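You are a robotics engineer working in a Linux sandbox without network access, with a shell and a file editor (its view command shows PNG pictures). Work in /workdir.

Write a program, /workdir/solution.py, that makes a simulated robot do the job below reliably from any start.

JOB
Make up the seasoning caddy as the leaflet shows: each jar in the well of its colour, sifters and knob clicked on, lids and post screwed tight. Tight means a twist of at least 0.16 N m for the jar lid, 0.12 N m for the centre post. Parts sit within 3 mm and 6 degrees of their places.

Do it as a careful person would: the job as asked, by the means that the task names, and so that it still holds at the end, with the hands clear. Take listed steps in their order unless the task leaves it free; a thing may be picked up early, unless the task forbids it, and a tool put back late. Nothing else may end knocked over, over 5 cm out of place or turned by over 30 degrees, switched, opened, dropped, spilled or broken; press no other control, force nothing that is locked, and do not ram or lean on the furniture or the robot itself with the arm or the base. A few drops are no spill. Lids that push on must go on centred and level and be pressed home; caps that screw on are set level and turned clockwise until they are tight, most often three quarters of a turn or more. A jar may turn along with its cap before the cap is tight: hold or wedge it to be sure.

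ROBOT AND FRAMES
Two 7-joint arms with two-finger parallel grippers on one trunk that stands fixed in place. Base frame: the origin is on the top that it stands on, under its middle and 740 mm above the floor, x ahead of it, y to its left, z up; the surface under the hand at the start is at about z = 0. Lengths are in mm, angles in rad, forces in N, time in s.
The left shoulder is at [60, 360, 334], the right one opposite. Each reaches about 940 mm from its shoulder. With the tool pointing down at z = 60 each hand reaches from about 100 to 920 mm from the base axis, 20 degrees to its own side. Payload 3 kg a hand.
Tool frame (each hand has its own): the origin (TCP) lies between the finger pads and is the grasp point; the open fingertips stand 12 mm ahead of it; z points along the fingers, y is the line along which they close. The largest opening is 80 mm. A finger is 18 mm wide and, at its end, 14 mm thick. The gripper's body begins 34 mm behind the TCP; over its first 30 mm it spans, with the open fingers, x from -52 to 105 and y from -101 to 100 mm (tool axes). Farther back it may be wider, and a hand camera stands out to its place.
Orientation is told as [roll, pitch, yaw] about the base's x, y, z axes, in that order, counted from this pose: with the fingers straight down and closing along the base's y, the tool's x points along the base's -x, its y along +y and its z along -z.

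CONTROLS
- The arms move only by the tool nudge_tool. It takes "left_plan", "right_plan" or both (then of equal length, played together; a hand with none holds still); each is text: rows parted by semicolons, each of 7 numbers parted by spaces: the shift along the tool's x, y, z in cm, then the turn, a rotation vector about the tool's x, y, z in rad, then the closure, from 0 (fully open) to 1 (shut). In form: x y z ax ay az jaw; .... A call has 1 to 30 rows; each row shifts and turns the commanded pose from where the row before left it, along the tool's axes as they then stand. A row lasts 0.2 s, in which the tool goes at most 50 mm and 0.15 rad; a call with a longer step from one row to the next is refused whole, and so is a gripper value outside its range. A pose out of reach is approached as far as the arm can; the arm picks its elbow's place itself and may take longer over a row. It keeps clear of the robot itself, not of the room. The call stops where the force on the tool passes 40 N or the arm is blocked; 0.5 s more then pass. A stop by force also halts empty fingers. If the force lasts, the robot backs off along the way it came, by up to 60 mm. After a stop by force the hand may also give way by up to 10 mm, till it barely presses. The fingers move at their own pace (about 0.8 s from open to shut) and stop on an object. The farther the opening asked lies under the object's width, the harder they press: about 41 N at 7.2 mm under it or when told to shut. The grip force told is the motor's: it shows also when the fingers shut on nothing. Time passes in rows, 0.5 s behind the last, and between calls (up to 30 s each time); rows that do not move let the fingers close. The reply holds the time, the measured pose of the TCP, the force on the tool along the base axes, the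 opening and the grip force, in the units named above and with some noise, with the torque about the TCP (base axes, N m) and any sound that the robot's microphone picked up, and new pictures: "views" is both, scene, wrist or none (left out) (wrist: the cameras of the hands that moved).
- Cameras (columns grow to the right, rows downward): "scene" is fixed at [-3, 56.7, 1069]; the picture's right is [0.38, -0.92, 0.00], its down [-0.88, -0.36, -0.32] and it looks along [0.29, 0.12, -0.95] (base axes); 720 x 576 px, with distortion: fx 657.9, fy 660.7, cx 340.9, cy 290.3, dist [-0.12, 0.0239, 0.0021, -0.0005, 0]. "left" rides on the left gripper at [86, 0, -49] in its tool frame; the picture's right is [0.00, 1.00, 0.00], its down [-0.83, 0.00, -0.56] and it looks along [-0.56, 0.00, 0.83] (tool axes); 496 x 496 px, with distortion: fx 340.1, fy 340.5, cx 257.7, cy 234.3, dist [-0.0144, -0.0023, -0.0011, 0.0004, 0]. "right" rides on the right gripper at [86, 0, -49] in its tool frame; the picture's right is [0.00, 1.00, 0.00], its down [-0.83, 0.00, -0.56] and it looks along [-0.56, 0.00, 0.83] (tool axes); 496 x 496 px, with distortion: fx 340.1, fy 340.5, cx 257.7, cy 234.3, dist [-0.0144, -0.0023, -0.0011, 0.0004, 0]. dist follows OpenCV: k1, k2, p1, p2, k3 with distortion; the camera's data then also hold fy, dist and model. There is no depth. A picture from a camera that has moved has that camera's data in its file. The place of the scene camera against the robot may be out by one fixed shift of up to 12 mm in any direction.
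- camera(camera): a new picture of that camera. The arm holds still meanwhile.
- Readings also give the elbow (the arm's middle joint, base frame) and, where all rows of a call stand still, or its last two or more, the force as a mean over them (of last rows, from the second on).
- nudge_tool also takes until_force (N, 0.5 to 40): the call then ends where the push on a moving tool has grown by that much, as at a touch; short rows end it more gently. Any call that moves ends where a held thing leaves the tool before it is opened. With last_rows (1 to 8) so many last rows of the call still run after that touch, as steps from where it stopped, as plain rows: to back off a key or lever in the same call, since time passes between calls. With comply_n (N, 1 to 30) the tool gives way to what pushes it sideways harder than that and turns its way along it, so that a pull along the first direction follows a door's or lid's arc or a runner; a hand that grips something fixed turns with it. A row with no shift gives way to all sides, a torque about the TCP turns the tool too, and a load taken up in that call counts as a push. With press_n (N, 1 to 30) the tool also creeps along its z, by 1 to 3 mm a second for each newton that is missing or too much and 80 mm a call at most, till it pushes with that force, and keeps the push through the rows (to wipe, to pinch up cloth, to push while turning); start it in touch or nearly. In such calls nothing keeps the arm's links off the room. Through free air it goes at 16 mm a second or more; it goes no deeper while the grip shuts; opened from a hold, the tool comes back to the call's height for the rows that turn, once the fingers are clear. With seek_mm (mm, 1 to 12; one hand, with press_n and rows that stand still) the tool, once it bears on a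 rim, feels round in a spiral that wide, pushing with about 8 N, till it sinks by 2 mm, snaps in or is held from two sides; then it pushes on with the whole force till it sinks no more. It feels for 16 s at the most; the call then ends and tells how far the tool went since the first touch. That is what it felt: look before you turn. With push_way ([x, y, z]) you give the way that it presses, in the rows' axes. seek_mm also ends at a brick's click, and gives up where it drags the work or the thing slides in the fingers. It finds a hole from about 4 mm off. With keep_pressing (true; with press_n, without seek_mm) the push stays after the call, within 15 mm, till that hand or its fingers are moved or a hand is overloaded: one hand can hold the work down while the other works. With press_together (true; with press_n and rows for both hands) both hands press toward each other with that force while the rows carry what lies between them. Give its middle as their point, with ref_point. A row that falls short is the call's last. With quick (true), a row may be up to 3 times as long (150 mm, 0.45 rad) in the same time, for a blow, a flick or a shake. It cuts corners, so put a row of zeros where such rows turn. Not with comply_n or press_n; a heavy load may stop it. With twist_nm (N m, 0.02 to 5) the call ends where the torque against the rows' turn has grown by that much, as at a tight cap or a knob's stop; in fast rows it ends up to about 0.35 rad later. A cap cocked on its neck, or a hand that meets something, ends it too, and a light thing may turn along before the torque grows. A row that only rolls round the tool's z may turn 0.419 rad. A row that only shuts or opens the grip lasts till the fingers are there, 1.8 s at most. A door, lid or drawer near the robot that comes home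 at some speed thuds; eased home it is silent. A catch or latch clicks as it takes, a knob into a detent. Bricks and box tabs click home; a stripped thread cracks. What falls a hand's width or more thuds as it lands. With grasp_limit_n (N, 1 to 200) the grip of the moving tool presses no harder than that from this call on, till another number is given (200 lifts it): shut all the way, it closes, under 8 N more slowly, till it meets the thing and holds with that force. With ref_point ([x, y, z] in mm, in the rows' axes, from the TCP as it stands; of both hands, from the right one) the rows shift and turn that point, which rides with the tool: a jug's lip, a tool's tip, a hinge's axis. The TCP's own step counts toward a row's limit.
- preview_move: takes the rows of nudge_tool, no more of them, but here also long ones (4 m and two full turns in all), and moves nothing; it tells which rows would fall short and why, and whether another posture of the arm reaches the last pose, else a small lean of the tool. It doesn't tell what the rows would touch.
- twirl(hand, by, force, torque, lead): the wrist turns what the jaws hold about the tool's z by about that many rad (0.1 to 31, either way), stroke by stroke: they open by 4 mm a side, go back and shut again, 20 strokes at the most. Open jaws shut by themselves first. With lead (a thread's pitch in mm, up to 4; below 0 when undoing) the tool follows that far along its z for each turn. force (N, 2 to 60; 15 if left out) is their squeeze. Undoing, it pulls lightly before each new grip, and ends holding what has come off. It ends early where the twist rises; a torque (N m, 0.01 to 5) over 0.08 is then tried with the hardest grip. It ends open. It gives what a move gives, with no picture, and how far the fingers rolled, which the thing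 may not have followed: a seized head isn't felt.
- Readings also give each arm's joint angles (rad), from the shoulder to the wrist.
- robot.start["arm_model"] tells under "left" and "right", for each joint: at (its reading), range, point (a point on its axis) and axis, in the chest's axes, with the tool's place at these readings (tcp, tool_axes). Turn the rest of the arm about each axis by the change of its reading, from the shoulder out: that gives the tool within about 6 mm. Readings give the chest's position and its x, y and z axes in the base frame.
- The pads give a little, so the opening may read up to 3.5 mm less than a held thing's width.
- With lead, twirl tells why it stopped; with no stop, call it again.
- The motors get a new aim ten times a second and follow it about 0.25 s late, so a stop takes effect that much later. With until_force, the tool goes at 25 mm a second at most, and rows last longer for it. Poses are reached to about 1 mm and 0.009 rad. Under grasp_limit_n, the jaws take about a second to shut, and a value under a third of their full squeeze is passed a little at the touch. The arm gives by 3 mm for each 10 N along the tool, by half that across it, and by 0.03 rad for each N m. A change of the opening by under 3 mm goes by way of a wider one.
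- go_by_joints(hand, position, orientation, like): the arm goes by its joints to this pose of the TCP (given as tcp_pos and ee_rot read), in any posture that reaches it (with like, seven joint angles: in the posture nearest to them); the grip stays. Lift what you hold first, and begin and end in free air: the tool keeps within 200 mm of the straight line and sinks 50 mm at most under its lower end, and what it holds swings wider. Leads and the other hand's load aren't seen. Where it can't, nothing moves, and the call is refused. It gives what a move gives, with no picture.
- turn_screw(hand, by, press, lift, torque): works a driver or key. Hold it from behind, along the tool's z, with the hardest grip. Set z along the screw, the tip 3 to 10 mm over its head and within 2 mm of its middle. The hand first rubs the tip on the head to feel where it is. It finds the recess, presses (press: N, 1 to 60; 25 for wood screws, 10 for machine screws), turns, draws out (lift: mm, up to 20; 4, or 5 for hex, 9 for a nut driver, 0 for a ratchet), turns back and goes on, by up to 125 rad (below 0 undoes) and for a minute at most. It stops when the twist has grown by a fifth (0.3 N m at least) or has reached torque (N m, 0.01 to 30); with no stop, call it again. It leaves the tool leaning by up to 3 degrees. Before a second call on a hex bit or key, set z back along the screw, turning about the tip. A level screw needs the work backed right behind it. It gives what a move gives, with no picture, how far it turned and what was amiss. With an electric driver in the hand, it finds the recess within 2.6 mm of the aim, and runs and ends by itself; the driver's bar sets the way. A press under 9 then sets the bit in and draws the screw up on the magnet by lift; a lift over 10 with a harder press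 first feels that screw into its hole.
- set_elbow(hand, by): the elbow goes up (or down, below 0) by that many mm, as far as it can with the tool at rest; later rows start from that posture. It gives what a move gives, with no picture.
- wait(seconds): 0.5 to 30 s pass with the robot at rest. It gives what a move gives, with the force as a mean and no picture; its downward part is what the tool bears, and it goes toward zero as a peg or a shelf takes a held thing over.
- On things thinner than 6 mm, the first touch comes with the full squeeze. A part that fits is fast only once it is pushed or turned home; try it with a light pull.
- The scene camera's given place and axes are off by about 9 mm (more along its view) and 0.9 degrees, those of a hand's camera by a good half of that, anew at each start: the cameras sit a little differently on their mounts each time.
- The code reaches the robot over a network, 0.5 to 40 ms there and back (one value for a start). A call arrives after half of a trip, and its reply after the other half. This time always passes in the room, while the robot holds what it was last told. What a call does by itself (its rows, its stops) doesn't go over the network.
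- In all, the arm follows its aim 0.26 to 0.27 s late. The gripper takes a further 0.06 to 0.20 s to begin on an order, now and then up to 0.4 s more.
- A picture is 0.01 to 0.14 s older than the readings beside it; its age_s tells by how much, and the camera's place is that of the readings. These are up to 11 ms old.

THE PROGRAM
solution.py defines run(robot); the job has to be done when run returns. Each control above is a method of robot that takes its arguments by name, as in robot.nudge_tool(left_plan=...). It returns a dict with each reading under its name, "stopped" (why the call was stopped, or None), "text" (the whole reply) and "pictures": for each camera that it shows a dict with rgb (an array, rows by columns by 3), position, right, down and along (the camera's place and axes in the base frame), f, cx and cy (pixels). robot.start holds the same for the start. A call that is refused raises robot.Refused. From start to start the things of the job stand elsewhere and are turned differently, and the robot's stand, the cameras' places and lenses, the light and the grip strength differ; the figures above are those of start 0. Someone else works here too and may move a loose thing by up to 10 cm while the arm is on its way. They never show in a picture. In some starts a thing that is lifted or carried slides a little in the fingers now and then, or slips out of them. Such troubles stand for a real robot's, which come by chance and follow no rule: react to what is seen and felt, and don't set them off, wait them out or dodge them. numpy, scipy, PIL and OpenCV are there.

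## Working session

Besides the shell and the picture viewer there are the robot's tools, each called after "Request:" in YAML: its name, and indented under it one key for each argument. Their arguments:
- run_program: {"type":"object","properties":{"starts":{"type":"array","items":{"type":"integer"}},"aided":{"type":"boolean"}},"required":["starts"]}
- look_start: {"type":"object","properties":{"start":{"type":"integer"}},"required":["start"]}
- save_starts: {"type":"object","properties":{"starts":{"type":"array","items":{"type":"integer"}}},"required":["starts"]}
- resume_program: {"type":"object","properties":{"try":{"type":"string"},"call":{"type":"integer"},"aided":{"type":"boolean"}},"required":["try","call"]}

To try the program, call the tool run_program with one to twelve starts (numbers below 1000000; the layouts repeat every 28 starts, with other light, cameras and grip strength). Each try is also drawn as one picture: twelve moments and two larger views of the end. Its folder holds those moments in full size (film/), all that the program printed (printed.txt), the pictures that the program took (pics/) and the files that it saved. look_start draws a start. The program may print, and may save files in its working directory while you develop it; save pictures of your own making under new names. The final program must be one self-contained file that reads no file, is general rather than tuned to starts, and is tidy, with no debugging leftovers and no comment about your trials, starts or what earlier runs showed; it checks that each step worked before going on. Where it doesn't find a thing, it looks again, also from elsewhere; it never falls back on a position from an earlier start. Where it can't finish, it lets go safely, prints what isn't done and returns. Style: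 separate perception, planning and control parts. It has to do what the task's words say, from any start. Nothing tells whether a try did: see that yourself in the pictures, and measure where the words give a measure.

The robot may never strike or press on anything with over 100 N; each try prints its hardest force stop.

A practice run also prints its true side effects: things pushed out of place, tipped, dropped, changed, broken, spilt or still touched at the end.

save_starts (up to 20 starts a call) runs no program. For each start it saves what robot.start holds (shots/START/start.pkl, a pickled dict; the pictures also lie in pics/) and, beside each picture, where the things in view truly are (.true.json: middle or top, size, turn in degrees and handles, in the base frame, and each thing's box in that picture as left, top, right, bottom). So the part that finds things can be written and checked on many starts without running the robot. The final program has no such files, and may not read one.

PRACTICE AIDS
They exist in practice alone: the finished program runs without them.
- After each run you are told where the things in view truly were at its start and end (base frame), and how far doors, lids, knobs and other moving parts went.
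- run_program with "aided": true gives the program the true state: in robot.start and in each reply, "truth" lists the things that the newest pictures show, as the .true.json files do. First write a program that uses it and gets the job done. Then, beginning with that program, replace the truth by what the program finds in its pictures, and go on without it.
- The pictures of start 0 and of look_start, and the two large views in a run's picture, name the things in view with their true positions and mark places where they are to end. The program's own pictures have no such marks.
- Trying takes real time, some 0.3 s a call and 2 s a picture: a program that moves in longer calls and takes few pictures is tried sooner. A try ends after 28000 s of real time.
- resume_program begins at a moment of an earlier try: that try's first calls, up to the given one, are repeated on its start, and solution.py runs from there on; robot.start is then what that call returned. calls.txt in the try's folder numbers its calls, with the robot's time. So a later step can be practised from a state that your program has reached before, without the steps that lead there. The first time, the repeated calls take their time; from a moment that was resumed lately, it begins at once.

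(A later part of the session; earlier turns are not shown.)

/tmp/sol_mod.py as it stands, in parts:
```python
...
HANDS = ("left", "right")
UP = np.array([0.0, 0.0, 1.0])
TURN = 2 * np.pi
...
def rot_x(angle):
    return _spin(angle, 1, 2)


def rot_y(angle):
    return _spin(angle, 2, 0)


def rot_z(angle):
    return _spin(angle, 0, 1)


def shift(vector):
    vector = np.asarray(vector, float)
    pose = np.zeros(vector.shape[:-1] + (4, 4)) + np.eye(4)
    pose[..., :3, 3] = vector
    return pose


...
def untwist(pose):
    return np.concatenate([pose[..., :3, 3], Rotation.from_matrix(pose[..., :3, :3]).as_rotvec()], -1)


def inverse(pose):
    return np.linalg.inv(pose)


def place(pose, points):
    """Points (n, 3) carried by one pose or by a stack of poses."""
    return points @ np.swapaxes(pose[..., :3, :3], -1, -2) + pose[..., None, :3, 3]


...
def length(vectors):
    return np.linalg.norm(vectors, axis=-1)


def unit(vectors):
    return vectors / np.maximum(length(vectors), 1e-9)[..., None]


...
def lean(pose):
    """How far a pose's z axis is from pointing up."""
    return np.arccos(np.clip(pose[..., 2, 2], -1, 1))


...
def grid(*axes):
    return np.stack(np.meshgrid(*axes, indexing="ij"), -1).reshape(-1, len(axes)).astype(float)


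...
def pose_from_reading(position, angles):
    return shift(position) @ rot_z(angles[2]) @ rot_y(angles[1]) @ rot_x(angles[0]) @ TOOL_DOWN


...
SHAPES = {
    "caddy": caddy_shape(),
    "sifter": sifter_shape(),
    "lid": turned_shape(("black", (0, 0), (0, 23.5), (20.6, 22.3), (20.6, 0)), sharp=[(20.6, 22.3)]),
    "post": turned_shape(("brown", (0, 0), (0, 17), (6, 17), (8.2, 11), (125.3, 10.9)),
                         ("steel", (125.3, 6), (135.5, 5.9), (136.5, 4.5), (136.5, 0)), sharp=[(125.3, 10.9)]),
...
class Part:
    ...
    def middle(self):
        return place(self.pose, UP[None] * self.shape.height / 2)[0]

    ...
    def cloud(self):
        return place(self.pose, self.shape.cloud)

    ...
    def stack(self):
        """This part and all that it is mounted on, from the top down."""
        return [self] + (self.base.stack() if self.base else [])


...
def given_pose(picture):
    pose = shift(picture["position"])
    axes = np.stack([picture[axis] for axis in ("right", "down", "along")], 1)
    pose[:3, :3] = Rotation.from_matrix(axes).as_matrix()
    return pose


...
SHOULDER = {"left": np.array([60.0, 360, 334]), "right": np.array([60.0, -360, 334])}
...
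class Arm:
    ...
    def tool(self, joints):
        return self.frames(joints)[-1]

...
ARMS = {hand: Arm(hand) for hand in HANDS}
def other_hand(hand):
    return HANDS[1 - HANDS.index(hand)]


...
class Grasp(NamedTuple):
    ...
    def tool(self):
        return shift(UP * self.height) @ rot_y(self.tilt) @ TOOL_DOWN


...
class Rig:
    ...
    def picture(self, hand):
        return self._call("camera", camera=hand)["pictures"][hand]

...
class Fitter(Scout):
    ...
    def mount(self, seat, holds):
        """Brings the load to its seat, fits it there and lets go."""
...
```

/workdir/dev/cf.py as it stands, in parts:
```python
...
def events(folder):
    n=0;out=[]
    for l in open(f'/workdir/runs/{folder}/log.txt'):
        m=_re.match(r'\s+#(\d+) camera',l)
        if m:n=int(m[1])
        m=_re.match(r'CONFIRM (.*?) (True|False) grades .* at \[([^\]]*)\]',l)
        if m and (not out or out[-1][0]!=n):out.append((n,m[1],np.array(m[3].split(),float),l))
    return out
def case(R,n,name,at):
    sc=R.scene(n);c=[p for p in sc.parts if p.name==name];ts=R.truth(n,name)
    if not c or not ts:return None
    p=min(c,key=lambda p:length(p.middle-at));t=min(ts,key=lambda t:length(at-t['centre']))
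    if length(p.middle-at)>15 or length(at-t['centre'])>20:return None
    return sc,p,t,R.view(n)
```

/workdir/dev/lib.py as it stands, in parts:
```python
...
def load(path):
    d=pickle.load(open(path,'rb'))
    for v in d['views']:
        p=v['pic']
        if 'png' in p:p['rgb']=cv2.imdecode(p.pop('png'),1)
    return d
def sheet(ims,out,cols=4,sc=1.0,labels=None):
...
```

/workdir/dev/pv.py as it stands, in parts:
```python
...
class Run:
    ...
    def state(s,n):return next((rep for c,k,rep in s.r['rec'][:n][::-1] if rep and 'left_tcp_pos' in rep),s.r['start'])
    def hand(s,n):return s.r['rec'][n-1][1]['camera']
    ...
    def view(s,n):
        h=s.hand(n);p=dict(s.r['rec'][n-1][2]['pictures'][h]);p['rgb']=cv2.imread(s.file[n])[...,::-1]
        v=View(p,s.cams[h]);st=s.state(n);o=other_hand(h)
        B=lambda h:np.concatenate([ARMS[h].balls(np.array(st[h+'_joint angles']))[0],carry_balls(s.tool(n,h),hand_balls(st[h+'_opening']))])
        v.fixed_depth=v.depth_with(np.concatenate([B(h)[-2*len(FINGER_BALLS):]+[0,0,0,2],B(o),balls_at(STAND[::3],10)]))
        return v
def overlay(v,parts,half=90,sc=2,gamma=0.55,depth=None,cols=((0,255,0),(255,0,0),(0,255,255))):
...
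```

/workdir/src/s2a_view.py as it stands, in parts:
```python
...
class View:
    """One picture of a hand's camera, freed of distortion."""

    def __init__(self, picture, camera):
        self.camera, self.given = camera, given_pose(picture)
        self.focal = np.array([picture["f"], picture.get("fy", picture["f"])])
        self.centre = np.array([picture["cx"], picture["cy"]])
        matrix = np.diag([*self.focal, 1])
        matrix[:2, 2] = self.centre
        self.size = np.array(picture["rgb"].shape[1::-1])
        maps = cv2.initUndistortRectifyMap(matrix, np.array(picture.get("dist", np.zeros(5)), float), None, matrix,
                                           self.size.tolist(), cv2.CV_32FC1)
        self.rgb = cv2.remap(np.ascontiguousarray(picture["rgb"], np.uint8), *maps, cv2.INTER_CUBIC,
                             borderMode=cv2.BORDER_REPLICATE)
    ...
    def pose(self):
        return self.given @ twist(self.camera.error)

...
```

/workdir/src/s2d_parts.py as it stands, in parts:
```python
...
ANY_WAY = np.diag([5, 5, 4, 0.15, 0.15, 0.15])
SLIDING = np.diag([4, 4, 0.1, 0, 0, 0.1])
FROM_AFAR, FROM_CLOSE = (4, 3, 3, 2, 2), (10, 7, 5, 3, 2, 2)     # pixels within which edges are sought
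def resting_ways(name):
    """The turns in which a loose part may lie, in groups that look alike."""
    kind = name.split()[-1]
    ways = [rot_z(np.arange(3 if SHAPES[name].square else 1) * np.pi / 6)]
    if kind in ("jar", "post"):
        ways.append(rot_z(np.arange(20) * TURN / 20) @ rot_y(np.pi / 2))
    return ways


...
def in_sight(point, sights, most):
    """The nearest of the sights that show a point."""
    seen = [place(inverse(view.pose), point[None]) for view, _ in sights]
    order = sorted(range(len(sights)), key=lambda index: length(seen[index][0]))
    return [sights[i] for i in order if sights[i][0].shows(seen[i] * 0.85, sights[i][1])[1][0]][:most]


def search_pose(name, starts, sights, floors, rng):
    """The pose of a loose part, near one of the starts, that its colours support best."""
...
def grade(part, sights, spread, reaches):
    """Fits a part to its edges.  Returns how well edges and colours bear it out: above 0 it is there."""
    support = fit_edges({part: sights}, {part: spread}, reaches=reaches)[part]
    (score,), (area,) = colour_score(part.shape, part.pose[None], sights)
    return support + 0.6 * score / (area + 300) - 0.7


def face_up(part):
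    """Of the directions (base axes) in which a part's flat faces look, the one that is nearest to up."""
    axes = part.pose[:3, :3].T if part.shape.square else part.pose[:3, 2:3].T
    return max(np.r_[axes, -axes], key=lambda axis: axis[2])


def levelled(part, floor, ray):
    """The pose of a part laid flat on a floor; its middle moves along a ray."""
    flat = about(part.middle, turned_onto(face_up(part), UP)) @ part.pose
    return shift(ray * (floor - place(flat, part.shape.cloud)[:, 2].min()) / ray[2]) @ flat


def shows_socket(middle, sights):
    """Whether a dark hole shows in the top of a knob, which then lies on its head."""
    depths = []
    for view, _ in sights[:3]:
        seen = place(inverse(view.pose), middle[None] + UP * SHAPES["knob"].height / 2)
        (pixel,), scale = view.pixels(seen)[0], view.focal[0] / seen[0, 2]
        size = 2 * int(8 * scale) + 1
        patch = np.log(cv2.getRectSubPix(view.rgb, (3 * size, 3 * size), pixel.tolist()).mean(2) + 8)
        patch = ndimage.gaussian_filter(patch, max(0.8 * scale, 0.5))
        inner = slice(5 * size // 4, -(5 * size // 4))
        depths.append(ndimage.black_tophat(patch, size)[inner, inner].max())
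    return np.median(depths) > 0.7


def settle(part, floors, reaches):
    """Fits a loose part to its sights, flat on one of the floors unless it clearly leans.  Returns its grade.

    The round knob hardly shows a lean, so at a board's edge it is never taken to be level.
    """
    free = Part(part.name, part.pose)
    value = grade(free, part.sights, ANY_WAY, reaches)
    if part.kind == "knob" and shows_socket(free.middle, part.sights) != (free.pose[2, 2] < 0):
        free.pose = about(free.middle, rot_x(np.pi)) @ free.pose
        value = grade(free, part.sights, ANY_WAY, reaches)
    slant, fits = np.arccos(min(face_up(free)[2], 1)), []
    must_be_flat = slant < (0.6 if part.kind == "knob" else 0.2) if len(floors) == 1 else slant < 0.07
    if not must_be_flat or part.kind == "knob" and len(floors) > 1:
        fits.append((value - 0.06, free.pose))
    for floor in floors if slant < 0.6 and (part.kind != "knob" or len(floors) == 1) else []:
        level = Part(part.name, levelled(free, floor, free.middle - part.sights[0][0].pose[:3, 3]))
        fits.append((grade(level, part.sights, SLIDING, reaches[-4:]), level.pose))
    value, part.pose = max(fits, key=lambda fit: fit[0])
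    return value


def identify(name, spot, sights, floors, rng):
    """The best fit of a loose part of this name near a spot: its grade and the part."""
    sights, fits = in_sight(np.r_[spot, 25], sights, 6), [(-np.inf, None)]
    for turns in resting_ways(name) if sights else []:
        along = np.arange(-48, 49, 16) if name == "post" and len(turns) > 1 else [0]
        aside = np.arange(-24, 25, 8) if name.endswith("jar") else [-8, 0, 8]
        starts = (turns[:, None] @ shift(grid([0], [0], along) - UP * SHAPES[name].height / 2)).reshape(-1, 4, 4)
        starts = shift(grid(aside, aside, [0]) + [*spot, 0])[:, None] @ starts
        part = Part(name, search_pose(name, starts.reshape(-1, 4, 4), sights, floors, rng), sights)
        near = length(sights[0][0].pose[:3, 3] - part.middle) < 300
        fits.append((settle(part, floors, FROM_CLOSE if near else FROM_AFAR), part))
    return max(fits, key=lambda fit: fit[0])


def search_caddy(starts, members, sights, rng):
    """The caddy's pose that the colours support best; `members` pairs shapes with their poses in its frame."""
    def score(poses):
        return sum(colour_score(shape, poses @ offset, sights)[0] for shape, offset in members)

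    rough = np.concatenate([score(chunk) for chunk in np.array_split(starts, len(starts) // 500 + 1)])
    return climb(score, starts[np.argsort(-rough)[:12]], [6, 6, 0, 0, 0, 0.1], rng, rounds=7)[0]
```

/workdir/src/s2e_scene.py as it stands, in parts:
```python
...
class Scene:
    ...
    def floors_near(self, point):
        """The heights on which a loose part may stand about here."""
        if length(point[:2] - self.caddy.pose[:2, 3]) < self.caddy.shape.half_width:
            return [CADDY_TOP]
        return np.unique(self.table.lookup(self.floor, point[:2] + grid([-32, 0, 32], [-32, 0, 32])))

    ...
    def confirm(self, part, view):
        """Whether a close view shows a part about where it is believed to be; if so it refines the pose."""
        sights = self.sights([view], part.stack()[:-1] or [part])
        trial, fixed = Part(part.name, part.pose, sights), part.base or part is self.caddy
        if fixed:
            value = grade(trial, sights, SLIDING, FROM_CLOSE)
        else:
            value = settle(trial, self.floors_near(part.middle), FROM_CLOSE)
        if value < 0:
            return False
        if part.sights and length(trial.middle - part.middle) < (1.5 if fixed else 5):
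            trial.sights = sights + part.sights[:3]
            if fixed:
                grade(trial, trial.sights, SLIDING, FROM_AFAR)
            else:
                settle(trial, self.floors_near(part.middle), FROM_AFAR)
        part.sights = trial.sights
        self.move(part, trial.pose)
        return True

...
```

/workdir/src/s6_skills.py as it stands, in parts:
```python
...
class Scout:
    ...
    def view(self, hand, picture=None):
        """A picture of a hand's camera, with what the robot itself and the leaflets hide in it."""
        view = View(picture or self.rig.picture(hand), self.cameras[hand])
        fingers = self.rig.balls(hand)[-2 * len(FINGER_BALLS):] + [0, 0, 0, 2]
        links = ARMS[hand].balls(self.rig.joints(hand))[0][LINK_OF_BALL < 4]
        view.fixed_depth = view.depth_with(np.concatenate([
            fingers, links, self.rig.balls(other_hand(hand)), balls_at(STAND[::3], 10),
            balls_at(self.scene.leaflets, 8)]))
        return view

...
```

```bash
cd /workdir; export OMP_NUM_THREADS=1 OPENBLAS_NUM_THREADS=1
cat > /tmp/b.py <<'E'
from dev.cf import *
rows=[]
for f in ('022_start1','022_start9'):
  R=Run(f)
  for n in R.file:
    h=R.hand(n);p=R.r['rec'][n-1][2]['pictures'][h];prev=R.r['rec'][n-2]
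    T=given_pose(p)@inverse(R.cams[h].mount);d=(T-R.tool(n))[:3,3]
    q=np.array(R.state(n)[h+'_joint angles']);q0=np.array(R.state(n-2)[h+'_joint angles']);
    rad=R.tool(n)[:2,3]-SHOULDER[h][:2];u=unit(rad)
    rows.append((f[-1],n,h[0],prev[0][:5],length(d),d[:2]@u,d[:2]@[-u[1],u[0]],d[2],length(rad),abs(q-q0).max(),(q-q0)[0],q))
for k in ('go_by','nudge'):
    a=np.array([r[4] for r in rows if r[3]==k]);print(k,len(a),np.percentile(a,[25,50,75,90,98,100]).round(2))
for r in sorted(rows,key=lambda r:-r[4])[:25]:print(*r[:4],np.round(r[4:11],2).tolist(),np.round(r[11],1).tolist())
print(R.r['rec'][n-1][2].keys(),R.r['rec'][n-1][2]['text'][:300],p.keys())
E
python /tmp/b.py
```

```text
go_by 198 [0.23 0.32 0.47 1.   1.93 2.19]
nudge 83 [0.2  0.3  0.5  1.06 1.69 2.4 ]
1 938 r nudge [2.4, -0.74, -1.8, -1.4, 564.01, 0.0, 0.0] [2.0, -1.0, -1.2, 2.3, 1.1, 0.4, 1.1]
1 42 r go_by [2.19, -0.99, -1.51, -1.24, 803.66, 0.77, -0.49] [0.5, 1.2, 0.9, 1.4, 1.3, 0.2, 0.7]
9 45 r go_by [2.14, -0.37, -1.98, -0.73, 559.11, 0.39, 0.14] [-0.0, 0.7, 0.7, 2.2, 1.3, 0.8, 0.5]
1 902 r go_by [2.0, -1.67, -1.01, -0.42, 581.74, 0.0, 0.0] [2.1, -1.1, -1.3, 2.3, 1.0, 0.3, -1.2]
1 39 r go_by [1.99, -0.87, -1.4, -1.11, 843.61, 0.18, -0.02] [1.0, 1.1, 0.1, 1.1, 1.0, 0.7, 1.4]
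1 877 r nudge [1.99, -0.75, -1.7, -0.7, 443.39, 0.0, -0.0] [1.4, -1.0, -0.9, 2.7, 1.2, 0.6, 0.3]
9 227 r go_by [1.93, 0.49, -1.79, -0.53, 445.08, 0.94, -0.7] [-0.1, 0.1, 0.1, 2.4, 0.9, 1.2, 0.6]
1 409 r go_by [1.61, -1.46, -0.64, -0.2, 534.81, 0.66, 0.32] [1.1, 0.4, -0.0, 2.3, 0.0, 0.4, -2.6]
1 538 r nudge [1.52, -1.05, 1.09, 0.12, 582.49, 0.0, 0.0] [1.3, 0.7, 0.2, 2.2, -0.1, 0.2, -0.4]
9 475 r go_by [1.49, -1.41, -0.24, 0.39, 341.95, 1.01, -0.18] [0.1, 0.1, 0.8, 2.9, -0.3, 0.2, -1.4]
1 45 r go_by [1.44, -0.47, -1.29, -0.47, 866.86, 0.93, 0.63] [1.2, 1.2, 0.0, 0.7, 0.6, 0.9, 1.9]
9 479 r nudge [1.44, -1.32, -0.31, 0.48, 341.53, 0.0, 0.0] [0.6, 0.3, 0.2, 2.8, -0.9, 0.1, -0.9]
9 288 r nudge [1.39, -0.09, -1.36, 0.28, 594.2, 0.01, -0.0] [0.5, 0.7, 0.0, 2.0, -0.1, 0.5, -3.3]
9 35 r go_by [1.35, 1.29, 0.38, -0.03, 251.55, 0.77, -0.55] [-0.8, -0.5, -0.0, 2.4, -0.0, 1.8, -0.1]
1 946 r go_by [1.27, -1.19, -0.46, -0.07, 550.74, 0.64, -0.15] [1.0, 0.5, 0.0, 2.2, -0.0, 0.5, -2.6]
1 534 r go_by [1.25, -0.73, 1.01, 0.09, 575.72, 0.86, 0.86] [1.2, 0.5, 0.2, 2.2, -0.1, 0.2, -0.4]
9 483 r go_by [1.24, -0.43, -1.03, 0.52, 678.14, 1.16, 0.59] [0.9, 0.6, 0.4, 1.7, -0.3, 0.9, -3.4]
9 284 r nudge [1.18, -0.51, -0.95, 0.47, 594.01, 0.01, 0.01] [0.5, 0.5, 0.0, 2.0, -0.0, 0.6, -3.3]
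1 405 r nudge [1.17, -1.06, -0.49, 0.03, 468.95, 0.0, 0.0] [1.0, 0.5, 0.3, 2.4, -0.5, 0.3, -2.3]
9 292 r go_by [1.16, -0.68, -0.95, 0.05, 550.19, 0.69, 0.69] [1.1, 0.3, 0.0, 2.2, -0.0, 0.6, -3.2]
1 485 r nudge [1.14, -0.02, -1.14, 0.05, 708.57, 0.0, 0.0] [1.0, 0.9, 0.3, 1.6, 0.3, 0.5, 1.6]
9 33 r go_by [1.08, 0.98, 0.4, 0.23, 487.36, 0.52, -0.52] [-0.3, 0.2, -0.0, 1.7, -0.0, 1.9, -0.1]
1 35 r go_by [1.07, 0.82, -0.57, -0.4, 469.64, 0.72, -0.53] [0.3, 0.1, -0.2, 1.8, 0.2, 1.8, 0.3]
9 25 r go_by [1.07, 0.67, -0.83, -0.13, 574.35, 0.88, 0.88] [0.4, 0.3, 0.1, 1.5, 0.4, 1.8, 0.8]
9 464 r nudge [1.07, -0.84, -0.46, 0.46, 676.8, 0.07, -0.02] [0.8, 0.7, 0.5, 1.7, -0.4, 0.9, -1.9]
dict_keys(['stopped', 'text', 'taken', 'truth', 'pictures']) taken dict_keys(['position', 'right', 'down', 'along', 'f', 'cx', 'cy', 'fy', 'dist', 'model', 'age_s'])
```

```bash
cd /workdir; export OMP_NUM_THREADS=1 OPENBLAS_NUM_THREADS=1
cat > /tmp/b.py <<'E'
from dev.cf import *
import matplotlib
E
cat > /tmp/b.py <<'E'
from dev.cf import *
D={'left':[],'right':[]}
for f in ('022_start1','022_start9'):
  R=Run(f)
  for n in R.file:
    h=R.hand(n);p=R.r['rec'][n-1][2]['pictures'][h]
    T=given_pose(p)@inverse(R.cams[h].mount);d=untwist(inverse(R.tool(n))@T)
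    nx=R.r['rec'][n];hn=nx[1].get('hand') or ('left' if 'left_plan' in nx[1] else 'right')
    D[h].append(d*[1,1,1,57,57,57])
    if length(d[:3])>0.7 and nx[2] and nx[0]!='camera' and hn!=h:print(f,n,h,(T-R.tool(n))[:3,3].round(1),(R.tool(n+1,h)-R.tool(n))[:3,3].round(1))
  for h in D:print(h,len(D[h]),np.mean(D[h],0).round(2).tolist(),np.std(D[h],0).round(2).tolist());D[h]=[]
  # wander of the idle arm
  for h in HANDS:
    w=[]
    for i in range(2,len(R.r['rec'])):
        c,k,rep=R.r['rec'][i];hn=k.get('hand') or k.get('camera') or ('left' if 'left_plan' in k else 'right')
        if rep and c!='camera' and hn!=h:w.append(length((R.tool(i+1,h)-R.tool(i,h))[:3,3]))
    print('idle',h,np.percentile(w,[50,90,99,100]).round(2).tolist())
R=Run('022_start1')
for n in range(935,945):
    s=R.state(n);print(n,R.r['rec'][n-1][0],s['right_tcp_pos'],s['right_ee_rot'],s['right_joint angles'],s['chest position'])
E
python /tmp/b.py
```

```text
022_start1 35 right [ 0.9 -0.4 -0.4] [ 0.  -0.1  0. ]
022_start1 877 right [ 0.4 -1.8 -0.7] [0.  0.2 0. ]
022_start1 902 right [-0.7 -1.8 -0.4] [0.  0.2 0. ]
022_start1 938 right [ 0.5 -1.9 -1.4] [-0.1  0.1  0. ]
left 162 [0.09, 0.05, -0.03, 0.04, 0.02, 0.01] [0.17, 0.18, 0.17, 0.06, 0.05, 0.04]
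right 25 [-0.65, 0.55, -0.36, 0.03, 0.04, 0.03] [0.62, 0.4, 0.62, 0.05, 0.05, 0.05]
idle left [0.14, 0.36, 1.22, 1.47]
idle right [0.1, 0.22, 0.8, 1.66]
022_start9 35 right [ 1.1 -0.7 -0. ] [0. 0. 0.]
left 52 [0.07, 0.03, -0.07, 0.01, -0.01, 0.04] [0.17, 0.15, 0.17, 0.04, 0.04, 0.03]
right 42 [-0.3, 0.41, -0.37, 0.02, -0.01, 0.03] [0.47, 0.38, 0.3, 0.03, 0.04, 0.04]
idle left [0.1, 0.22, 0.57, 0.7]
idle right [0.1, 0.22, 0.38, 0.45]
935 nudge_tool [509.8, -18.9, 469.3] [-0.248, 1.568, -1.822] [1.965, -1.0, -1.236, 2.337, 1.051, 0.403, 1.121] [0.0, -0.0, 334.0]
936 nudge_tool [508.7, -18.3, 469.2] [-0.539, 1.567, -2.112] [1.965, -1.0, -1.234, 2.339, 1.052, 0.401, 1.119] [0.0, -0.0, 334.0]
937 nudge_tool [508.8, -18.4, 469.2] [-0.56, 1.567, -2.133] [1.965, -1.0, -1.234, 2.339, 1.052, 0.401, 1.119] [0.0, -0.0, 334.0]
938 camera [508.8, -18.4, 469.2] [-0.56, 1.567, -2.133] [1.965, -1.0, -1.234, 2.339, 1.052, 0.401, 1.119] [0.0, -0.0, 334.0]
939 go_by_joints [508.7, -18.3, 469.2] [-0.519, 1.567, -2.091] [1.965, -1.0, -1.234, 2.339, 1.052, 0.401, 1.119] [0.0, -0.0, 334.0]
940 go_by_joints [508.7, -18.3, 469.2] [-0.531, 1.568, -2.103] [1.965, -1.0, -1.234, 2.339, 1.052, 0.401, 1.119] [0.0, -0.0, 334.0]
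941 go_by_joints [508.8, -18.3, 469.2] [-0.513, 1.567, -2.087] [1.965, -1.0, -1.234, 2.339, 1.052, 0.401, 1.119] [0.0, -0.0, 334.0]
942 go_by_joints [508.8, -18.3, 469.2] [-0.513, 1.567, -2.087] [1.965, -1.0, -1.234, 2.339, 1.052, 0.401, 1.119] [0.0, -0.0, 334.0]
943 go_by_joints [399.0, 52.4, 557.9] [0.415, -0.862, 1.134] [1.461, -0.49, -0.6, 2.182, 0.553, 0.766, -0.789] [0.0, -0.0, 334.0]
944 go_by_joints [356.1, 104.2, 348.6] [0.0, 0.0, -2.62] [1.134, -0.003, -0.133, 2.028, 0.0, 1.117, -2.66] [0.0, -0.0, 334.0]
```

```bash
cd /workdir; export OMP_NUM_THREADS=1 OPENBLAS_NUM_THREADS=1
cat > /tmp/b.py <<'E'
from dev.cf import *
for f in ('022_start1','022_start9'):
  R=Run(f);rows={h:[] for h in HANDS}
  for n in R.file:
    h=R.hand(n);p=R.r['rec'][n-1][2]['pictures'][h]
    T=given_pose(p)@inverse(R.cams[h].mount);s=R.state(n)
    F=ARMS[h].tool(np.array(s[h+'_joint angles']));o=other_hand(h);Fo=ARMS[o].tool(np.array(s[o+'_joint angles']))
    rows[h].append(np.r_[n,R.tool(n)[:3,3],(R.tool(n)-F)[:3,3],(T-F)[:3,3],(T-R.tool(n))[:3,3],R.tool(n,o)[:3,3],(R.tool(n,o)-Fo)[:3,3]])
  for h in HANDS:
    a=np.array(rows[h]);print(f,h,'read-FK',a[:,4:7].mean(0).round(2).tolist(),a[:,4:7].std(0).round(2).tolist(),'cam-FK',a[:,7:10].mean(0).round(2).tolist(),a[:,7:10].std(0).round(2).tolist())
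  a=np.array(rows['right'])
  for r in a[::2 if f[-1]=='9' else 1]:print(int(r[0]),r[1:4].round(),'read-FK',r[4:7],'cam-read',r[10:13],'left at',r[13:16].round())
E
python /tmp/b.py
```

```text
022_start1 left read-FK [-0.01, -0.02, -0.05] [0.37, 0.3, 0.31] cam-FK [0.02, 0.05, -0.03] [0.35, 0.32, 0.33]
022_start1 right read-FK [0.05, -0.16, -0.02] [0.46, 0.26, 0.39] cam-FK [0.32, -0.72, -0.29] [0.76, 0.87, 0.45]
4 [ 360. -329.  430.] read-FK [-0.34 -0.21 -0.02] cam-read [ 0.78 -0.34  0.  ] left at [119. 695. 470.]
29 [522. -19. 381.] read-FK [ 0.42 -0.32 -0.54] cam-read [ 0.95 -0.29 -0.2 ] left at [120. 695. 470.]
31 [233.  37. 382.] read-FK [ 0.08 -0.12 -0.1 ] cam-read [ 0.34  0.71 -0.46] left at [119. 695. 470.]
33 [ 222. -197.  381.] read-FK [-0.14 -0.03 -0.28] cam-read [-0.05  0.53 -0.5 ] left at [119. 695. 470.]
35 [ 520. -268.  382.] read-FK [-0.26 -0.63  0.29] cam-read [ 0.91 -0.4  -0.4 ] left at [119. 695. 470.]
39 [357. 430. 129.] read-FK [0.51 0.16 0.54] cam-read [ 1.01 -1.31 -1.11] left at [119. 695. 470.]
42 [342. 393.  96.] read-FK [ 0.28 -0.28 -0.21] cam-read [ 1.07 -1.46 -1.24] left at [119. 695. 470.]
45 [339. 461. 152.] read-FK [-1.25  0.35  0.42] cam-read [ 1.07 -0.85 -0.47] left at [119. 695. 470.]
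402 [134. 100.  69.] read-FK [-0.04 -0.38  0.08] cam-read [-0.16 -1.01 -0.15] left at [119. 695. 470.]
405 [135. 103.  14.] read-FK [ 0.73 -0.62 -0.24] cam-read [ 0.32 -1.13  0.03] left at [119. 695. 470.]
409 [324. 105.  64.] read-FK [ 0.06 -0.32 -0.44] cam-read [-0.16 -1.59 -0.2 ] left at [119. 695. 470.]
481 [262. 312.  75.] read-FK [-0.46 -0.35 -0.41] cam-read [ 0.91  0.13 -0.18] left at [120. 694. 470.]
485 [242. 325.  24.] read-FK [-0.13 -0.09 -0.4 ] cam-read [ 1.1  -0.31  0.05] left at [120. 694. 470.]
489 [308.  16.  57.] read-FK [-0.   -0.15  0.32] cam-read [-0.08  0.81 -0.11] left at [119. 695. 470.]
534 [118. 213.  69.] read-FK [-0.55 -0.38 -0.47] cam-read [-1.07 -0.62  0.09] left at [119. 695. 470.]
538 [115. 220.  14.] read-FK [-0.09 -0.31 -0.71] cam-read [-1.18 -0.94  0.12] left at [119. 695. 470.]
542 [308.  16.  56.] read-FK [0.49 0.09 0.12] cam-read [ 0.42 -0.93 -0.1 ] left at [119. 695. 470.]
877 [ 420. -101.  470.] read-FK [-0.27  0.4   0.65] cam-read [ 0.38 -1.82 -0.7 ] left at [428. -36. 477.]
884 [244. 240.  72.] read-FK [ 0.36 -0.34 -0.5 ] cam-read [0.31 0.31 0.01] left at [119. 694. 470.]
890 [244. 240.  82.] read-FK [ 0.04  0.13 -0.1 ] cam-read [0.34 0.38 0.46] left at [119. 694. 470.]
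892 [245. 240.  81.] read-FK [ 0.48 -0.11  0.1 ] cam-read [-0.03  0.6   0.01] left at [119. 694. 470.]
895 [244. 240.  26.] read-FK [ 1.03 -0.35  0.61] cam-read [0.09 0.6  0.08] left at [119. 694. 470.]
902 [509.   9. 470.] read-FK [ 0.33 -0.35  0.17] cam-read [-0.65 -1.84 -0.42] left at [510. 108. 470.]
938 [509. -18. 469.] read-FK [ 0.22 -0.11  0.45] cam-read [ 0.51 -1.88 -1.4 ] left at [509.  44. 471.]
946 [356. 104.  68.] read-FK [-0.27  0.2   0.16] cam-read [-0.25 -1.25 -0.07] left at [119. 695. 470.]
022_start9 left read-FK [0.07, -0.01, 0.07] [0.39, 0.36, 0.3] cam-FK [0.03, 0.07, 0.13] [0.4, 0.39, 0.29]
022_start9 right read-FK [-0.05, -0.01, -0.15] [0.4, 0.32, 0.31] cam-FK [0.24, -0.28, 0.06] [0.63, 0.6, 0.35]
5 [ 360. -330.  430.] read-FK [-0.08  0.02  0.  ] cam-read [ 0.77 -0.18  0.22] left at [380. 476. 470.]
27 [234.  38. 382.] read-FK [ 0.52 -0.05  0.01] cam-read [0.29 0.26 0.1 ] left at [119. 695. 470.]
31 [ 521. -268.  381.] read-FK [-0.63  0.44  0.09] cam-read [ 0.99 -0.    0.11] left at [119. 695. 470.]
35 [ 222. -552.  382.] read-FK [-0.12  0.36 -0.45] cam-read [ 1.12 -0.74 -0.03] left at [119. 695. 469.]
41 [284. 211. 161.] read-FK [-0.33  0.13 -0.41] cam-read [ 0.06 -0.05  0.14] left at [119. 695. 470.]
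82 [108. 131. 124.] read-FK [-0.13 -0.18 -0.2 ] cam-read [-0.54 -0.17  0.22] left at [119. 695. 470.]
89 [368. 167. 122.] read-FK [ 0.64 -0.15  0.19] cam-read [-0.49  0.17  0.24] left at [119. 695. 470.]
225 [ 405. -120.  213.] read-FK [-0.09  0.19  0.29] cam-read [0.24 0.19 0.15] left at [119. 694. 470.]
230 [ 457. -129.   69.] read-FK [ 0.11 -0.13 -0.26] cam-read [0.26 0.32 0.2 ] left at [119. 694. 470.]
237 [238. 209. 155.] read-FK [-0.28  0.39  0.38] cam-read [-0.37  0.04  0.15] left at [119. 694. 470.]
272 [ 459. -136.   14.] read-FK [ 0.08 -0.12 -0.28] cam-read [-0.36  0.12  0.68] left at [120. 695. 470.]
284 [568. -52.  69.] read-FK [ 0.53 -0.56 -0.33] cam-read [ 0.05 -1.08  0.47] left at [120. 695. 470.]
292 [287. 141. 145.] read-FK [-0.22  0.15 -0.36] cam-read [ 0.58 -1.01  0.05] left at [120. 695. 470.]
314 [217.   8.  23.] read-FK [ 0.2  -0.18 -0.09] cam-read [ 0.24 -0.07  0.13] left at [120. 695. 470.]
346 [ 299. -114.   78.] read-FK [ 0.37 -0.13  0.13] cam-read [-0.32 -0.12  0.17] left at [120. 695. 470.]
354 [368. 167. 145.] read-FK [-0.48  0.39 -0.74] cam-read [0.62 0.11 0.21] left at [120. 695. 470.]
382 [ 362. -233.   23.] read-FK [-0.88  0.21 -0.1 ] cam-read [ 0.25 -0.07 -0.03] left at [120. 695. 470.]
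440 [ 333. -128.   78.] read-FK [ 0.01 -0.42 -0.15] cam-read [ 0.11 -0.01  0.3 ] left at [119. 695. 470.]
449 [288. 278. 145.] read-FK [ 0.05  0.   -0.11] cam-read [ 0.81 -0.55  0.31] left at [119. 695. 470.]
468 [244. -73.  65.] read-FK [-0.44 -0.31 -0.27] cam-read [-0.48 -0.47  0.57] left at [119. 695. 470.]
479 [244. -72.  23.] read-FK [0.18 0.16 0.04] cam-read [-0.45 -1.28  0.48] left at [119. 695. 470.]
```

```bash
cd /workdir; export OMP_NUM_THREADS=1 OPENBLAS_NUM_THREADS=1
cat > /tmp/b.py <<'E'
from dev.cf import *
np.set_printoptions(precision=2)
for f in ('022_start1','022_start9'):
  R=Run(f)
  for h in HANDS:
    A=[];b=[]
    for n in R.file:
      if R.hand(n)!=h:continue
      p=R.r['rec'][n-1][2]['pictures'][h];T=R.tool(n)
      A.append(np.c_[np.eye(3),T[:3,:3]]);b.append(np.array(p['position'])-T[:3,3])
    A=np.concatenate(A);b=np.concatenate(b);x=np.linalg.lstsq(A,b,rcond=None)[0]
    print(f,h,x,(A@x-b).reshape(-1,3).std(0),R.cams[h].mount[:3,3],R.cams[h].error*[1,1,1,57,57,57])
for n in range(8):
    s=pickle.load(open(f'/workdir/shots/{n}/start.pkl','rb'))
    print(n,*[(inverse(pose_from_reading(s[h+'_tcp_pos'],s[h+'_ee_rot']))@given_pose(s['pictures'][h]))[:3,3] for h in HANDS],s['chest position'])
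E
python /tmp/b.py
```

```text
022_start1 left [  0.01   0.03  -0.07  86.     0.   -48.91] [0.18 0.16 0.16] [ 85.9  -0.1 -48.8] [ 0.85  3.66  5.81  0.23 -0.22  0.24]
022_start1 right [ -0.29  -0.52  -1.29  85.93   0.02 -48.88] [0.16 0.21 0.15] [ 86.3  -0.9 -47.5] [ 2.28 -2.09 -1.64 -0.8  -0.73 -0.04]
022_start9 left [ -0.01   0.08  -0.22  86.03  -0.02 -49.06] [0.16 0.14 0.15] [ 85.9  -0.1 -48.8] [-3.63 -1.64 -5.95  0.13  0.59  0.01]
022_start9 right [  0.03  -0.59  -1.16  85.97  -0.03 -48.94] [0.16 0.15 0.17] [ 86.   -0.8 -47.5] [-1.29 -0.07 -3.91 -0.25  0.33  0.55]
0 [ 85.9   0.  -49. ] [ 85.2  -0.2 -48. ] [-0.1, -0.2, 334.0]
1 [ 85.9  -0.1 -48.8] [ 86.3  -0.9 -47.5] [0.0, -0.0, 334.0]
2 [ 85.9  -0.2 -48.8] [ 85.8  -0.7 -47.9] [0.1, 0.1, 334.0]
3 [ 86.   -0.2 -48.8] [ 85.8   0.4 -47.8] [0.1, 0.0, 334.0]
4 [ 85.8   0.1 -48.7] [ 85.5   0.2 -47.5] [-0.1, -0.0, 334.2]
5 [ 86.2   0.  -48.7] [ 85.4   0.1 -47.3] [-0.1, -0.1, 334.0]
6 [ 85.8   0.  -48.8] [ 85.8   0.4 -47.6] [-0.0, 0.2, 333.9]
7 [ 86.1   0.  -48.8] [ 85.4  -0.1 -47.7] [0.0, 0.1, 334.0]
```

```bash
cd /workdir; export OMP_NUM_THREADS=1 OPENBLAS_NUM_THREADS=1
python - <<'E'
from dev.ed import sub
sub('s2a_view.py','''    """One picture of a hand's camera, freed of distortion."""

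    def __init__(self, picture, camera):
        self.camera, self.given = camera, given_pose(picture)
''','''    """One picture of a hand's camera, freed of distortion; `tool` is the hand's pose at the time."""

    def __init__(self, picture, camera, tool):
        self.camera, self.given = camera, tool @ camera.mount
''')
sub('s6_skills.py','View(picture or self.rig.picture(hand), self.cameras[hand])','View(picture or self.rig.picture(hand), self.cameras[hand], self.rig.tool(hand))')
sub('s2d_parts.py','''    """The turns in which a loose part may lie, in groups that look alike."""
    kind = name.split()[-1]
    ways = [rot_z(np.arange(3 if SHAPES[name].square else 1) * np.pi / 6)]
    if kind in ("jar", "post"):
        ways.append(rot_z(np.arange(20) * TURN / 20) @ rot_y(np.pi / 2))
    return ways
''','''    """The turns in which a loose part may lie, in groups that look alike; upright comes first."""
    kind = name.split()[-1]
    ways = [rot_z(np.arange(3 if SHAPES[name].square else 1) * np.pi / 6)]
    lying = rot_z(np.arange(20) * TURN / 20) @ rot_y(np.pi / 2)
    if kind in ("jar", "post"):
        ways.append(lying)
    if kind == "knob":
        ways += [rot_x([np.pi]), *lying[::2, None]]
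    return ways
''')
s=open('src/s2d_parts.py').read()
a=s.index('def shows_socket');b=s.index('def search_caddy')
s=s[:a]+'''def settle(part, floors, reaches):
    """Fits a loose part to its sights, flat on one of the floors unless it clearly leans.  Returns its grade.

    The round knob hardly shows a lean, so at a board's edge it is never taken to be level.
    """
    ray, lowest = part.middle - part.sights[0][0].pose[:3, 3], part.cloud()[:, 2].min()
    rises = [0] + [floor - lowest for floor in floors if abs(floor - lowest) > 2]
    value, free = best_fit(part.name, [shift(ray * rise / ray[2]) @ part.pose for rise in rises], part.sights,
                           ANY_WAY, reaches)
    slant, ball = np.arccos(min(face_up(free)[2], 1)), part.kind == "knob"
    if slant < 0.6 and not (ball and len(floors) > 1):
        level = best_fit(part.name, [levelled(free, floor, ray) for floor in floors], part.sights, SLIDING,
                         reaches[-4:])
        if slant < (0.6 if ball else 0.2 if len(floors) == 1 else 0.07) or level[0] > value - 0.06:
            value, free = level
    part.pose = free.pose
    return value


def identify(name, spot, sights, floors, rng):
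    """The best fit of a loose part of this name near a spot: its grade and the part."""
    sights, fits = in_sight(np.r_[spot, 25], sights, 6), [(-np.inf, None)]
    for way, turns in enumerate(resting_ways(name) if sights else []):
        along = np.arange(-48, 49, 16) if name == "post" and way else [0]
        aside = np.arange(-24, 25, 8) if name.endswith("jar") else [-8, 0, 8]
        starts = (turns[:, None] @ shift(grid([0], [0], along) - UP * SHAPES[name].height / 2)).reshape(-1, 4, 4)
        starts = shift(grid(aside, aside, [0]) + [*spot, 0])[:, None] @ starts
        part = Part(name, search_pose(name, starts.reshape(-1, 4, 4), sights, floors, rng), sights)
        near = length(sights[0][0].pose[:3, 3] - part.middle) < 300
        fits.append((settle(part, floors, FROM_CLOSE if near else FROM_AFAR) - 0.05 * bool(way), part))
    return max(fits, key=lambda fit: fit[0])


'''+s[b:]
s=s.replace('''def face_up(part):''','''def best_fit(name, poses, sights, spread, reaches):
    """The best of the fits that begin at these poses: its grade and the part."""
    parts = [Part(name, pose) for pose in poses]
    return max(((grade(part, sights, spread, reaches), part) for part in parts), key=lambda fit: fit[0])


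def face_up(part):''')
open('src/s2d_parts.py','w').write(s)
sub('s2e_scene.py','''            value = settle(trial, self.floors_near(part.middle), FROM_CLOSE)
        if value < 0:
            return False
        if part.sights and length(trial.middle - part.middle) < (1.5 if fixed else 5):
            trial.sights = sights + part.sights[:3]
            if fixed:
                grade(trial, trial.sights, SLIDING, FROM_AFAR)
            else:
                settle(trial, self.floors_near(part.middle), FROM_AFAR)
''','''            value = settle(trial, floors, FROM_CLOSE)
            if value < (0.6 if part.kind == "knob" else 0.42):
                afresh = identify(part.name, part.middle[:2], sights, floors, self.rng)
                value, trial = afresh if afresh[0] > value + 0.04 else (value, trial)
        if value < 0:
            return False
        if part.sights and length(place(trial.pose @ inverse(part.pose), part.cloud()) - part.cloud()).max() < 2:
            trial.sights = sights + part.sights[:3]
            if fixed:
                grade(trial, trial.sights, SLIDING, FROM_AFAR)
            else:
                settle(trial, floors, FROM_AFAR)
''')
sub('s2e_scene.py','''        sights = self.sights([view], part.stack()[:-1] or [part])
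''','''        sights, floors = self.sights([view], part.stack()[:-1] or [part]), self.floors_near(part.middle)
''')
E
sed -i 's/v=View(p,s.cams\[h\]);/v=View(p,s.cams[h],s.tool(n));/' dev/pv.py; grep -n "View(" dev/*.py | cut -c1-160
cat > /tmp/b.py <<'E'
from dev.cf import *
import time
rng=np.random.default_rng(1)
for f in ('022_start1','022_start9'):
  R=Run(f);stat={}
  for n,name,at,l in events(f):
    c=case(R,n,name,at)
    if not c:continue
    sc,p,t,v=c
    if p.base or name=='caddy':continue
    p0=p.pose.copy();out=[];t0=time.process_time()
    for k in range(3):
        d=np.r_[unit(rng.normal(size=2))*(0,4,9)[k],0]
        p.pose=shift(d)@p0;p.sights=[]
        ok=sc.confirm(p,v);e=p.middle-t['centre']+[0,0,.6]
        out.append((ok,round(float(length(e)),1),round(np.degrees(lean(p.pose)))))
    if name=='knob' or any(not o or e>1.6 or abs(a-t['tilt'])>3 for o,e,a in out):print(n,R.hand(n)[0],name,t['tilt'],out,round(time.process_time()-t0,1))
    else:stat[name]=stat.get(name,0)+1
  print(stat)
E
python /tmp/b.py
```

```text
dev/p0.py:9:        w=View(v['pic'],cams[h]);w.tag=v['tag'];w.hand=h;w.tool=v['tool']
dev/pv.py:22:        v=View(p,s.cams[h],s.tool(n));st=s.state(n);o=other_hand(h)
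94 l blue jar 0 [(True, 0.5, 0), (True, 0.5, 0), (True, 8.7, 0)] 1.5
110 l blue jar 0 [(True, 0.6, 0), (True, 2.1, 5), (True, 8.4, 0)] 1.0
178 l yellow jar 84 [(True, 0.9, 83), (False, 4.1, 82), (False, 8.5, 82)] 1.5
207 l yellow jar 0 [(True, 0.6, 0), (True, 1.0, 0), (False, 10.2, 0)] 1.1
402 r sifter 0 [(True, 2.6, 0), (True, 2.6, 0), (True, 2.6, 0)] 0.1
481 r lid 0 [(True, 2.3, 0), (True, 2.3, 0), (True, 2.3, 0)] 0.3
534 r lid 0 [(True, 2.4, 0), (True, 2.5, 0), (True, 2.5, 0)] 0.3
650 l lid 13 [(True, 1.2, 12), (True, 1.2, 12), (True, 18.2, 0)] 0.3
756 l knob 24 [(True, 3.9, 10), (True, 2.7, 18), (True, 2.7, 18)] 2.3
770 l knob 0 [(True, 0.7, 0), (True, 0.6, 0), (True, 0.5, 0)] 1.5
802 l knob 90 [(True, 1.8, 91), (True, 1.5, 91), (True, 1.4, 91)] 1.6
814 l knob 90 [(True, 6.3, 0), (True, 3.2, 87), (True, 3.5, 88)] 1.6
826 l knob 90 [(True, 0.6, 91), (True, 0.6, 91), (True, 3.0, 85)] 1.6
858 l knob 180 [(True, 0.4, 180), (True, 0.5, 180), (True, 0.4, 180)] 1.7
890 r knob 0 [(True, 2.4, 0), (True, 2.3, 0), (True, 2.4, 0)] 1.7
892 r knob 0 [(True, 2.5, 0), (True, 2.5, 0), (True, 2.5, 0)] 1.6
920 l knob 180 [(True, 0.7, 180), (True, 0.7, 180), (True, 0.7, 180)] 1.6
922 l knob 180 [(True, 0.6, 180), (True, 0.5, 180), (True, 0.6, 180)] 1.7
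958 l knob 0 [(True, 0.8, 0), (True, 0.8, 0), (True, 0.8, 0)] 1.2
{'purple jar': 1, 'green jar': 1, 'yellow jar': 2, 'red jar': 2, 'sifter': 8, 'lid': 6, 'post': 1}
130 l red jar 0 [(True, 0.6, 0), (True, 0.6, 0), (True, 8.0, 0)] 1.1
{'purple jar': 1, 'green jar': 1, 'yellow jar': 1, 'blue jar': 1, 'sifter': 7, 'lid': 7}
```

```bash
cd /workdir; export OMP_NUM_THREADS=1 OPENBLAS_NUM_THREADS=1
cat > /tmp/b.py <<'E'
from dev.cf import *
import dev.lib as L
rng=np.random.default_rng(1);ims=[]
R=Run('022_start1')
s0=L.settle;G=[]
def st(part,*a):
    v=s0(part,*a);G.append((round(float(v),2),round(np.degrees(lean(part.pose))),round(float(length(part.middle-t['centre'])),1)));return v
L.settle=st
for n,name,at,l in events('022_start1'):
    if n not in(756,770,802,814,826,858,890,958,178,650,110):continue
    sc,p,t,v=case(R,n,name,at);p.sights=[];G.clear()
    if name!='knob':p.pose=shift([5,7,0])@p.pose
    ok=sc.confirm(p,v);print(n,name,t['tilt'],ok,G)
    if n not in (770,858,958):ims.append(overlay(v,[p],70 if name=='knob' else 125,2.6 if name=='knob' else 1.456))
sheet(ims,'/tmp/a.jpg',4)
E
python /tmp/b.py
```

```text
110 blue jar 0 True [(0.06, 0, 10.7), (0.28, 0, 8.6), (-0.12, 100, 31.4)]
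178 yellow jar 84 True [(0.18, 82, 7.0), (-0.32, 6, 22.9), (-0.05, 90, 13.4)]
650 lid 13 True [(0.08, 0, 9.3), (0.49, 0, 16.2)]
756 knob 24 True [(0.46, 12, 7.9), (0.52, 10, 3.7), (0.44, 169, 5.4), (0.38, 61, 11.8), (0.34, 109, 4.1), (0.44, 89, 4.4), (0.49, 95, 1.9), (0.42, 91, 3.9), (0.47, 101, 7.1), (0.43, 88, 10.0), (0.41, 90, 4.7), (0.44, 73, 13.9), (0.42, 79, 7.4)]
770 knob 0 True [(0.13, 0, 8.2), (0.62, 0, 0.8), (0.35, 180, 2.2), (0.41, 93, 4.0), (0.44, 98, 3.0), (0.34, 94, 4.6), (0.39, 99, 7.5), (0.34, 71, 5.9), (0.49, 82, 3.6), (0.39, 85, 4.2), (0.37, 80, 4.3), (0.41, 74, 3.2), (0.4, 99, 8.0)]
802 knob 90 True [(0.07, 0, 5.1), (0.32, 0, 6.4), (0.24, 180, 5.7), (0.22, 93, 3.8), (0.37, 105, 2.9), (0.26, 105, 1.3), (0.61, 91, 1.3), (0.31, 79, 3.8), (0.52, 72, 5.4), (0.2, 88, 3.9), (0.46, 87, 3.0), (0.41, 81, 2.9), (0.3, 100, 2.3)]
814 knob 90 True [(0.39, 0, 6.7), (0.29, 0, 7.4), (0.31, 180, 6.3), (0.2, 103, 0.7), (0.32, 95, 4.3), (0.39, 86, 2.5), (0.42, 88, 0.4), (0.27, 85, 1.6), (0.32, 89, 3.2), (0.27, 83, 5.1), (0.29, 67, 5.2), (0.47, 100, 3.2), (0.3, 96, 2.4)]
826 knob 90 True [(0.24, 0, 5.1), (0.35, 0, 6.2), (0.33, 180, 5.2), (0.29, 99, 1.7), (0.34, 93, 1.1), (0.57, 91, 0.4), (0.6, 91, 0.4), (0.38, 78, 3.2), (0.44, 74, 3.6), (0.32, 78, 3.1), (0.57, 84, 3.7), (0.51, 85, 3.7), (0.31, 94, 1.7)]
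858 knob 180 True [(0.58, 180, 0.9), (0.33, 0, 1.6), (0.59, 180, 0.9), (0.33, 107, 4.6), (0.34, 95, 4.0), (0.35, 93, 4.1), (0.35, 91, 5.5), (0.43, 97, 4.3), (0.31, 97, 5.0), (0.3, 70, 2.3), (0.42, 77, 6.8), (0.35, 90, 6.9), (0.39, 76, 9.9)]
890 knob 0 True [(0.18, 180, 1.5), (0.5, 0, 2.4), (0.14, 180, 4.9), (0.2, 90, 6.6), (0.09, 97, 10.1), (0.15, 102, 7.5), (0.24, 91, 13.0), (0.11, 84, 8.8), (0.25, 80, 6.6), (0.17, 85, 6.6), (0.02, 67, 9.9), (0.23, 94, 5.5), (0.16, 96, 8.3)]
958 knob 0 True [(0.65, 0, 0.9)]
```

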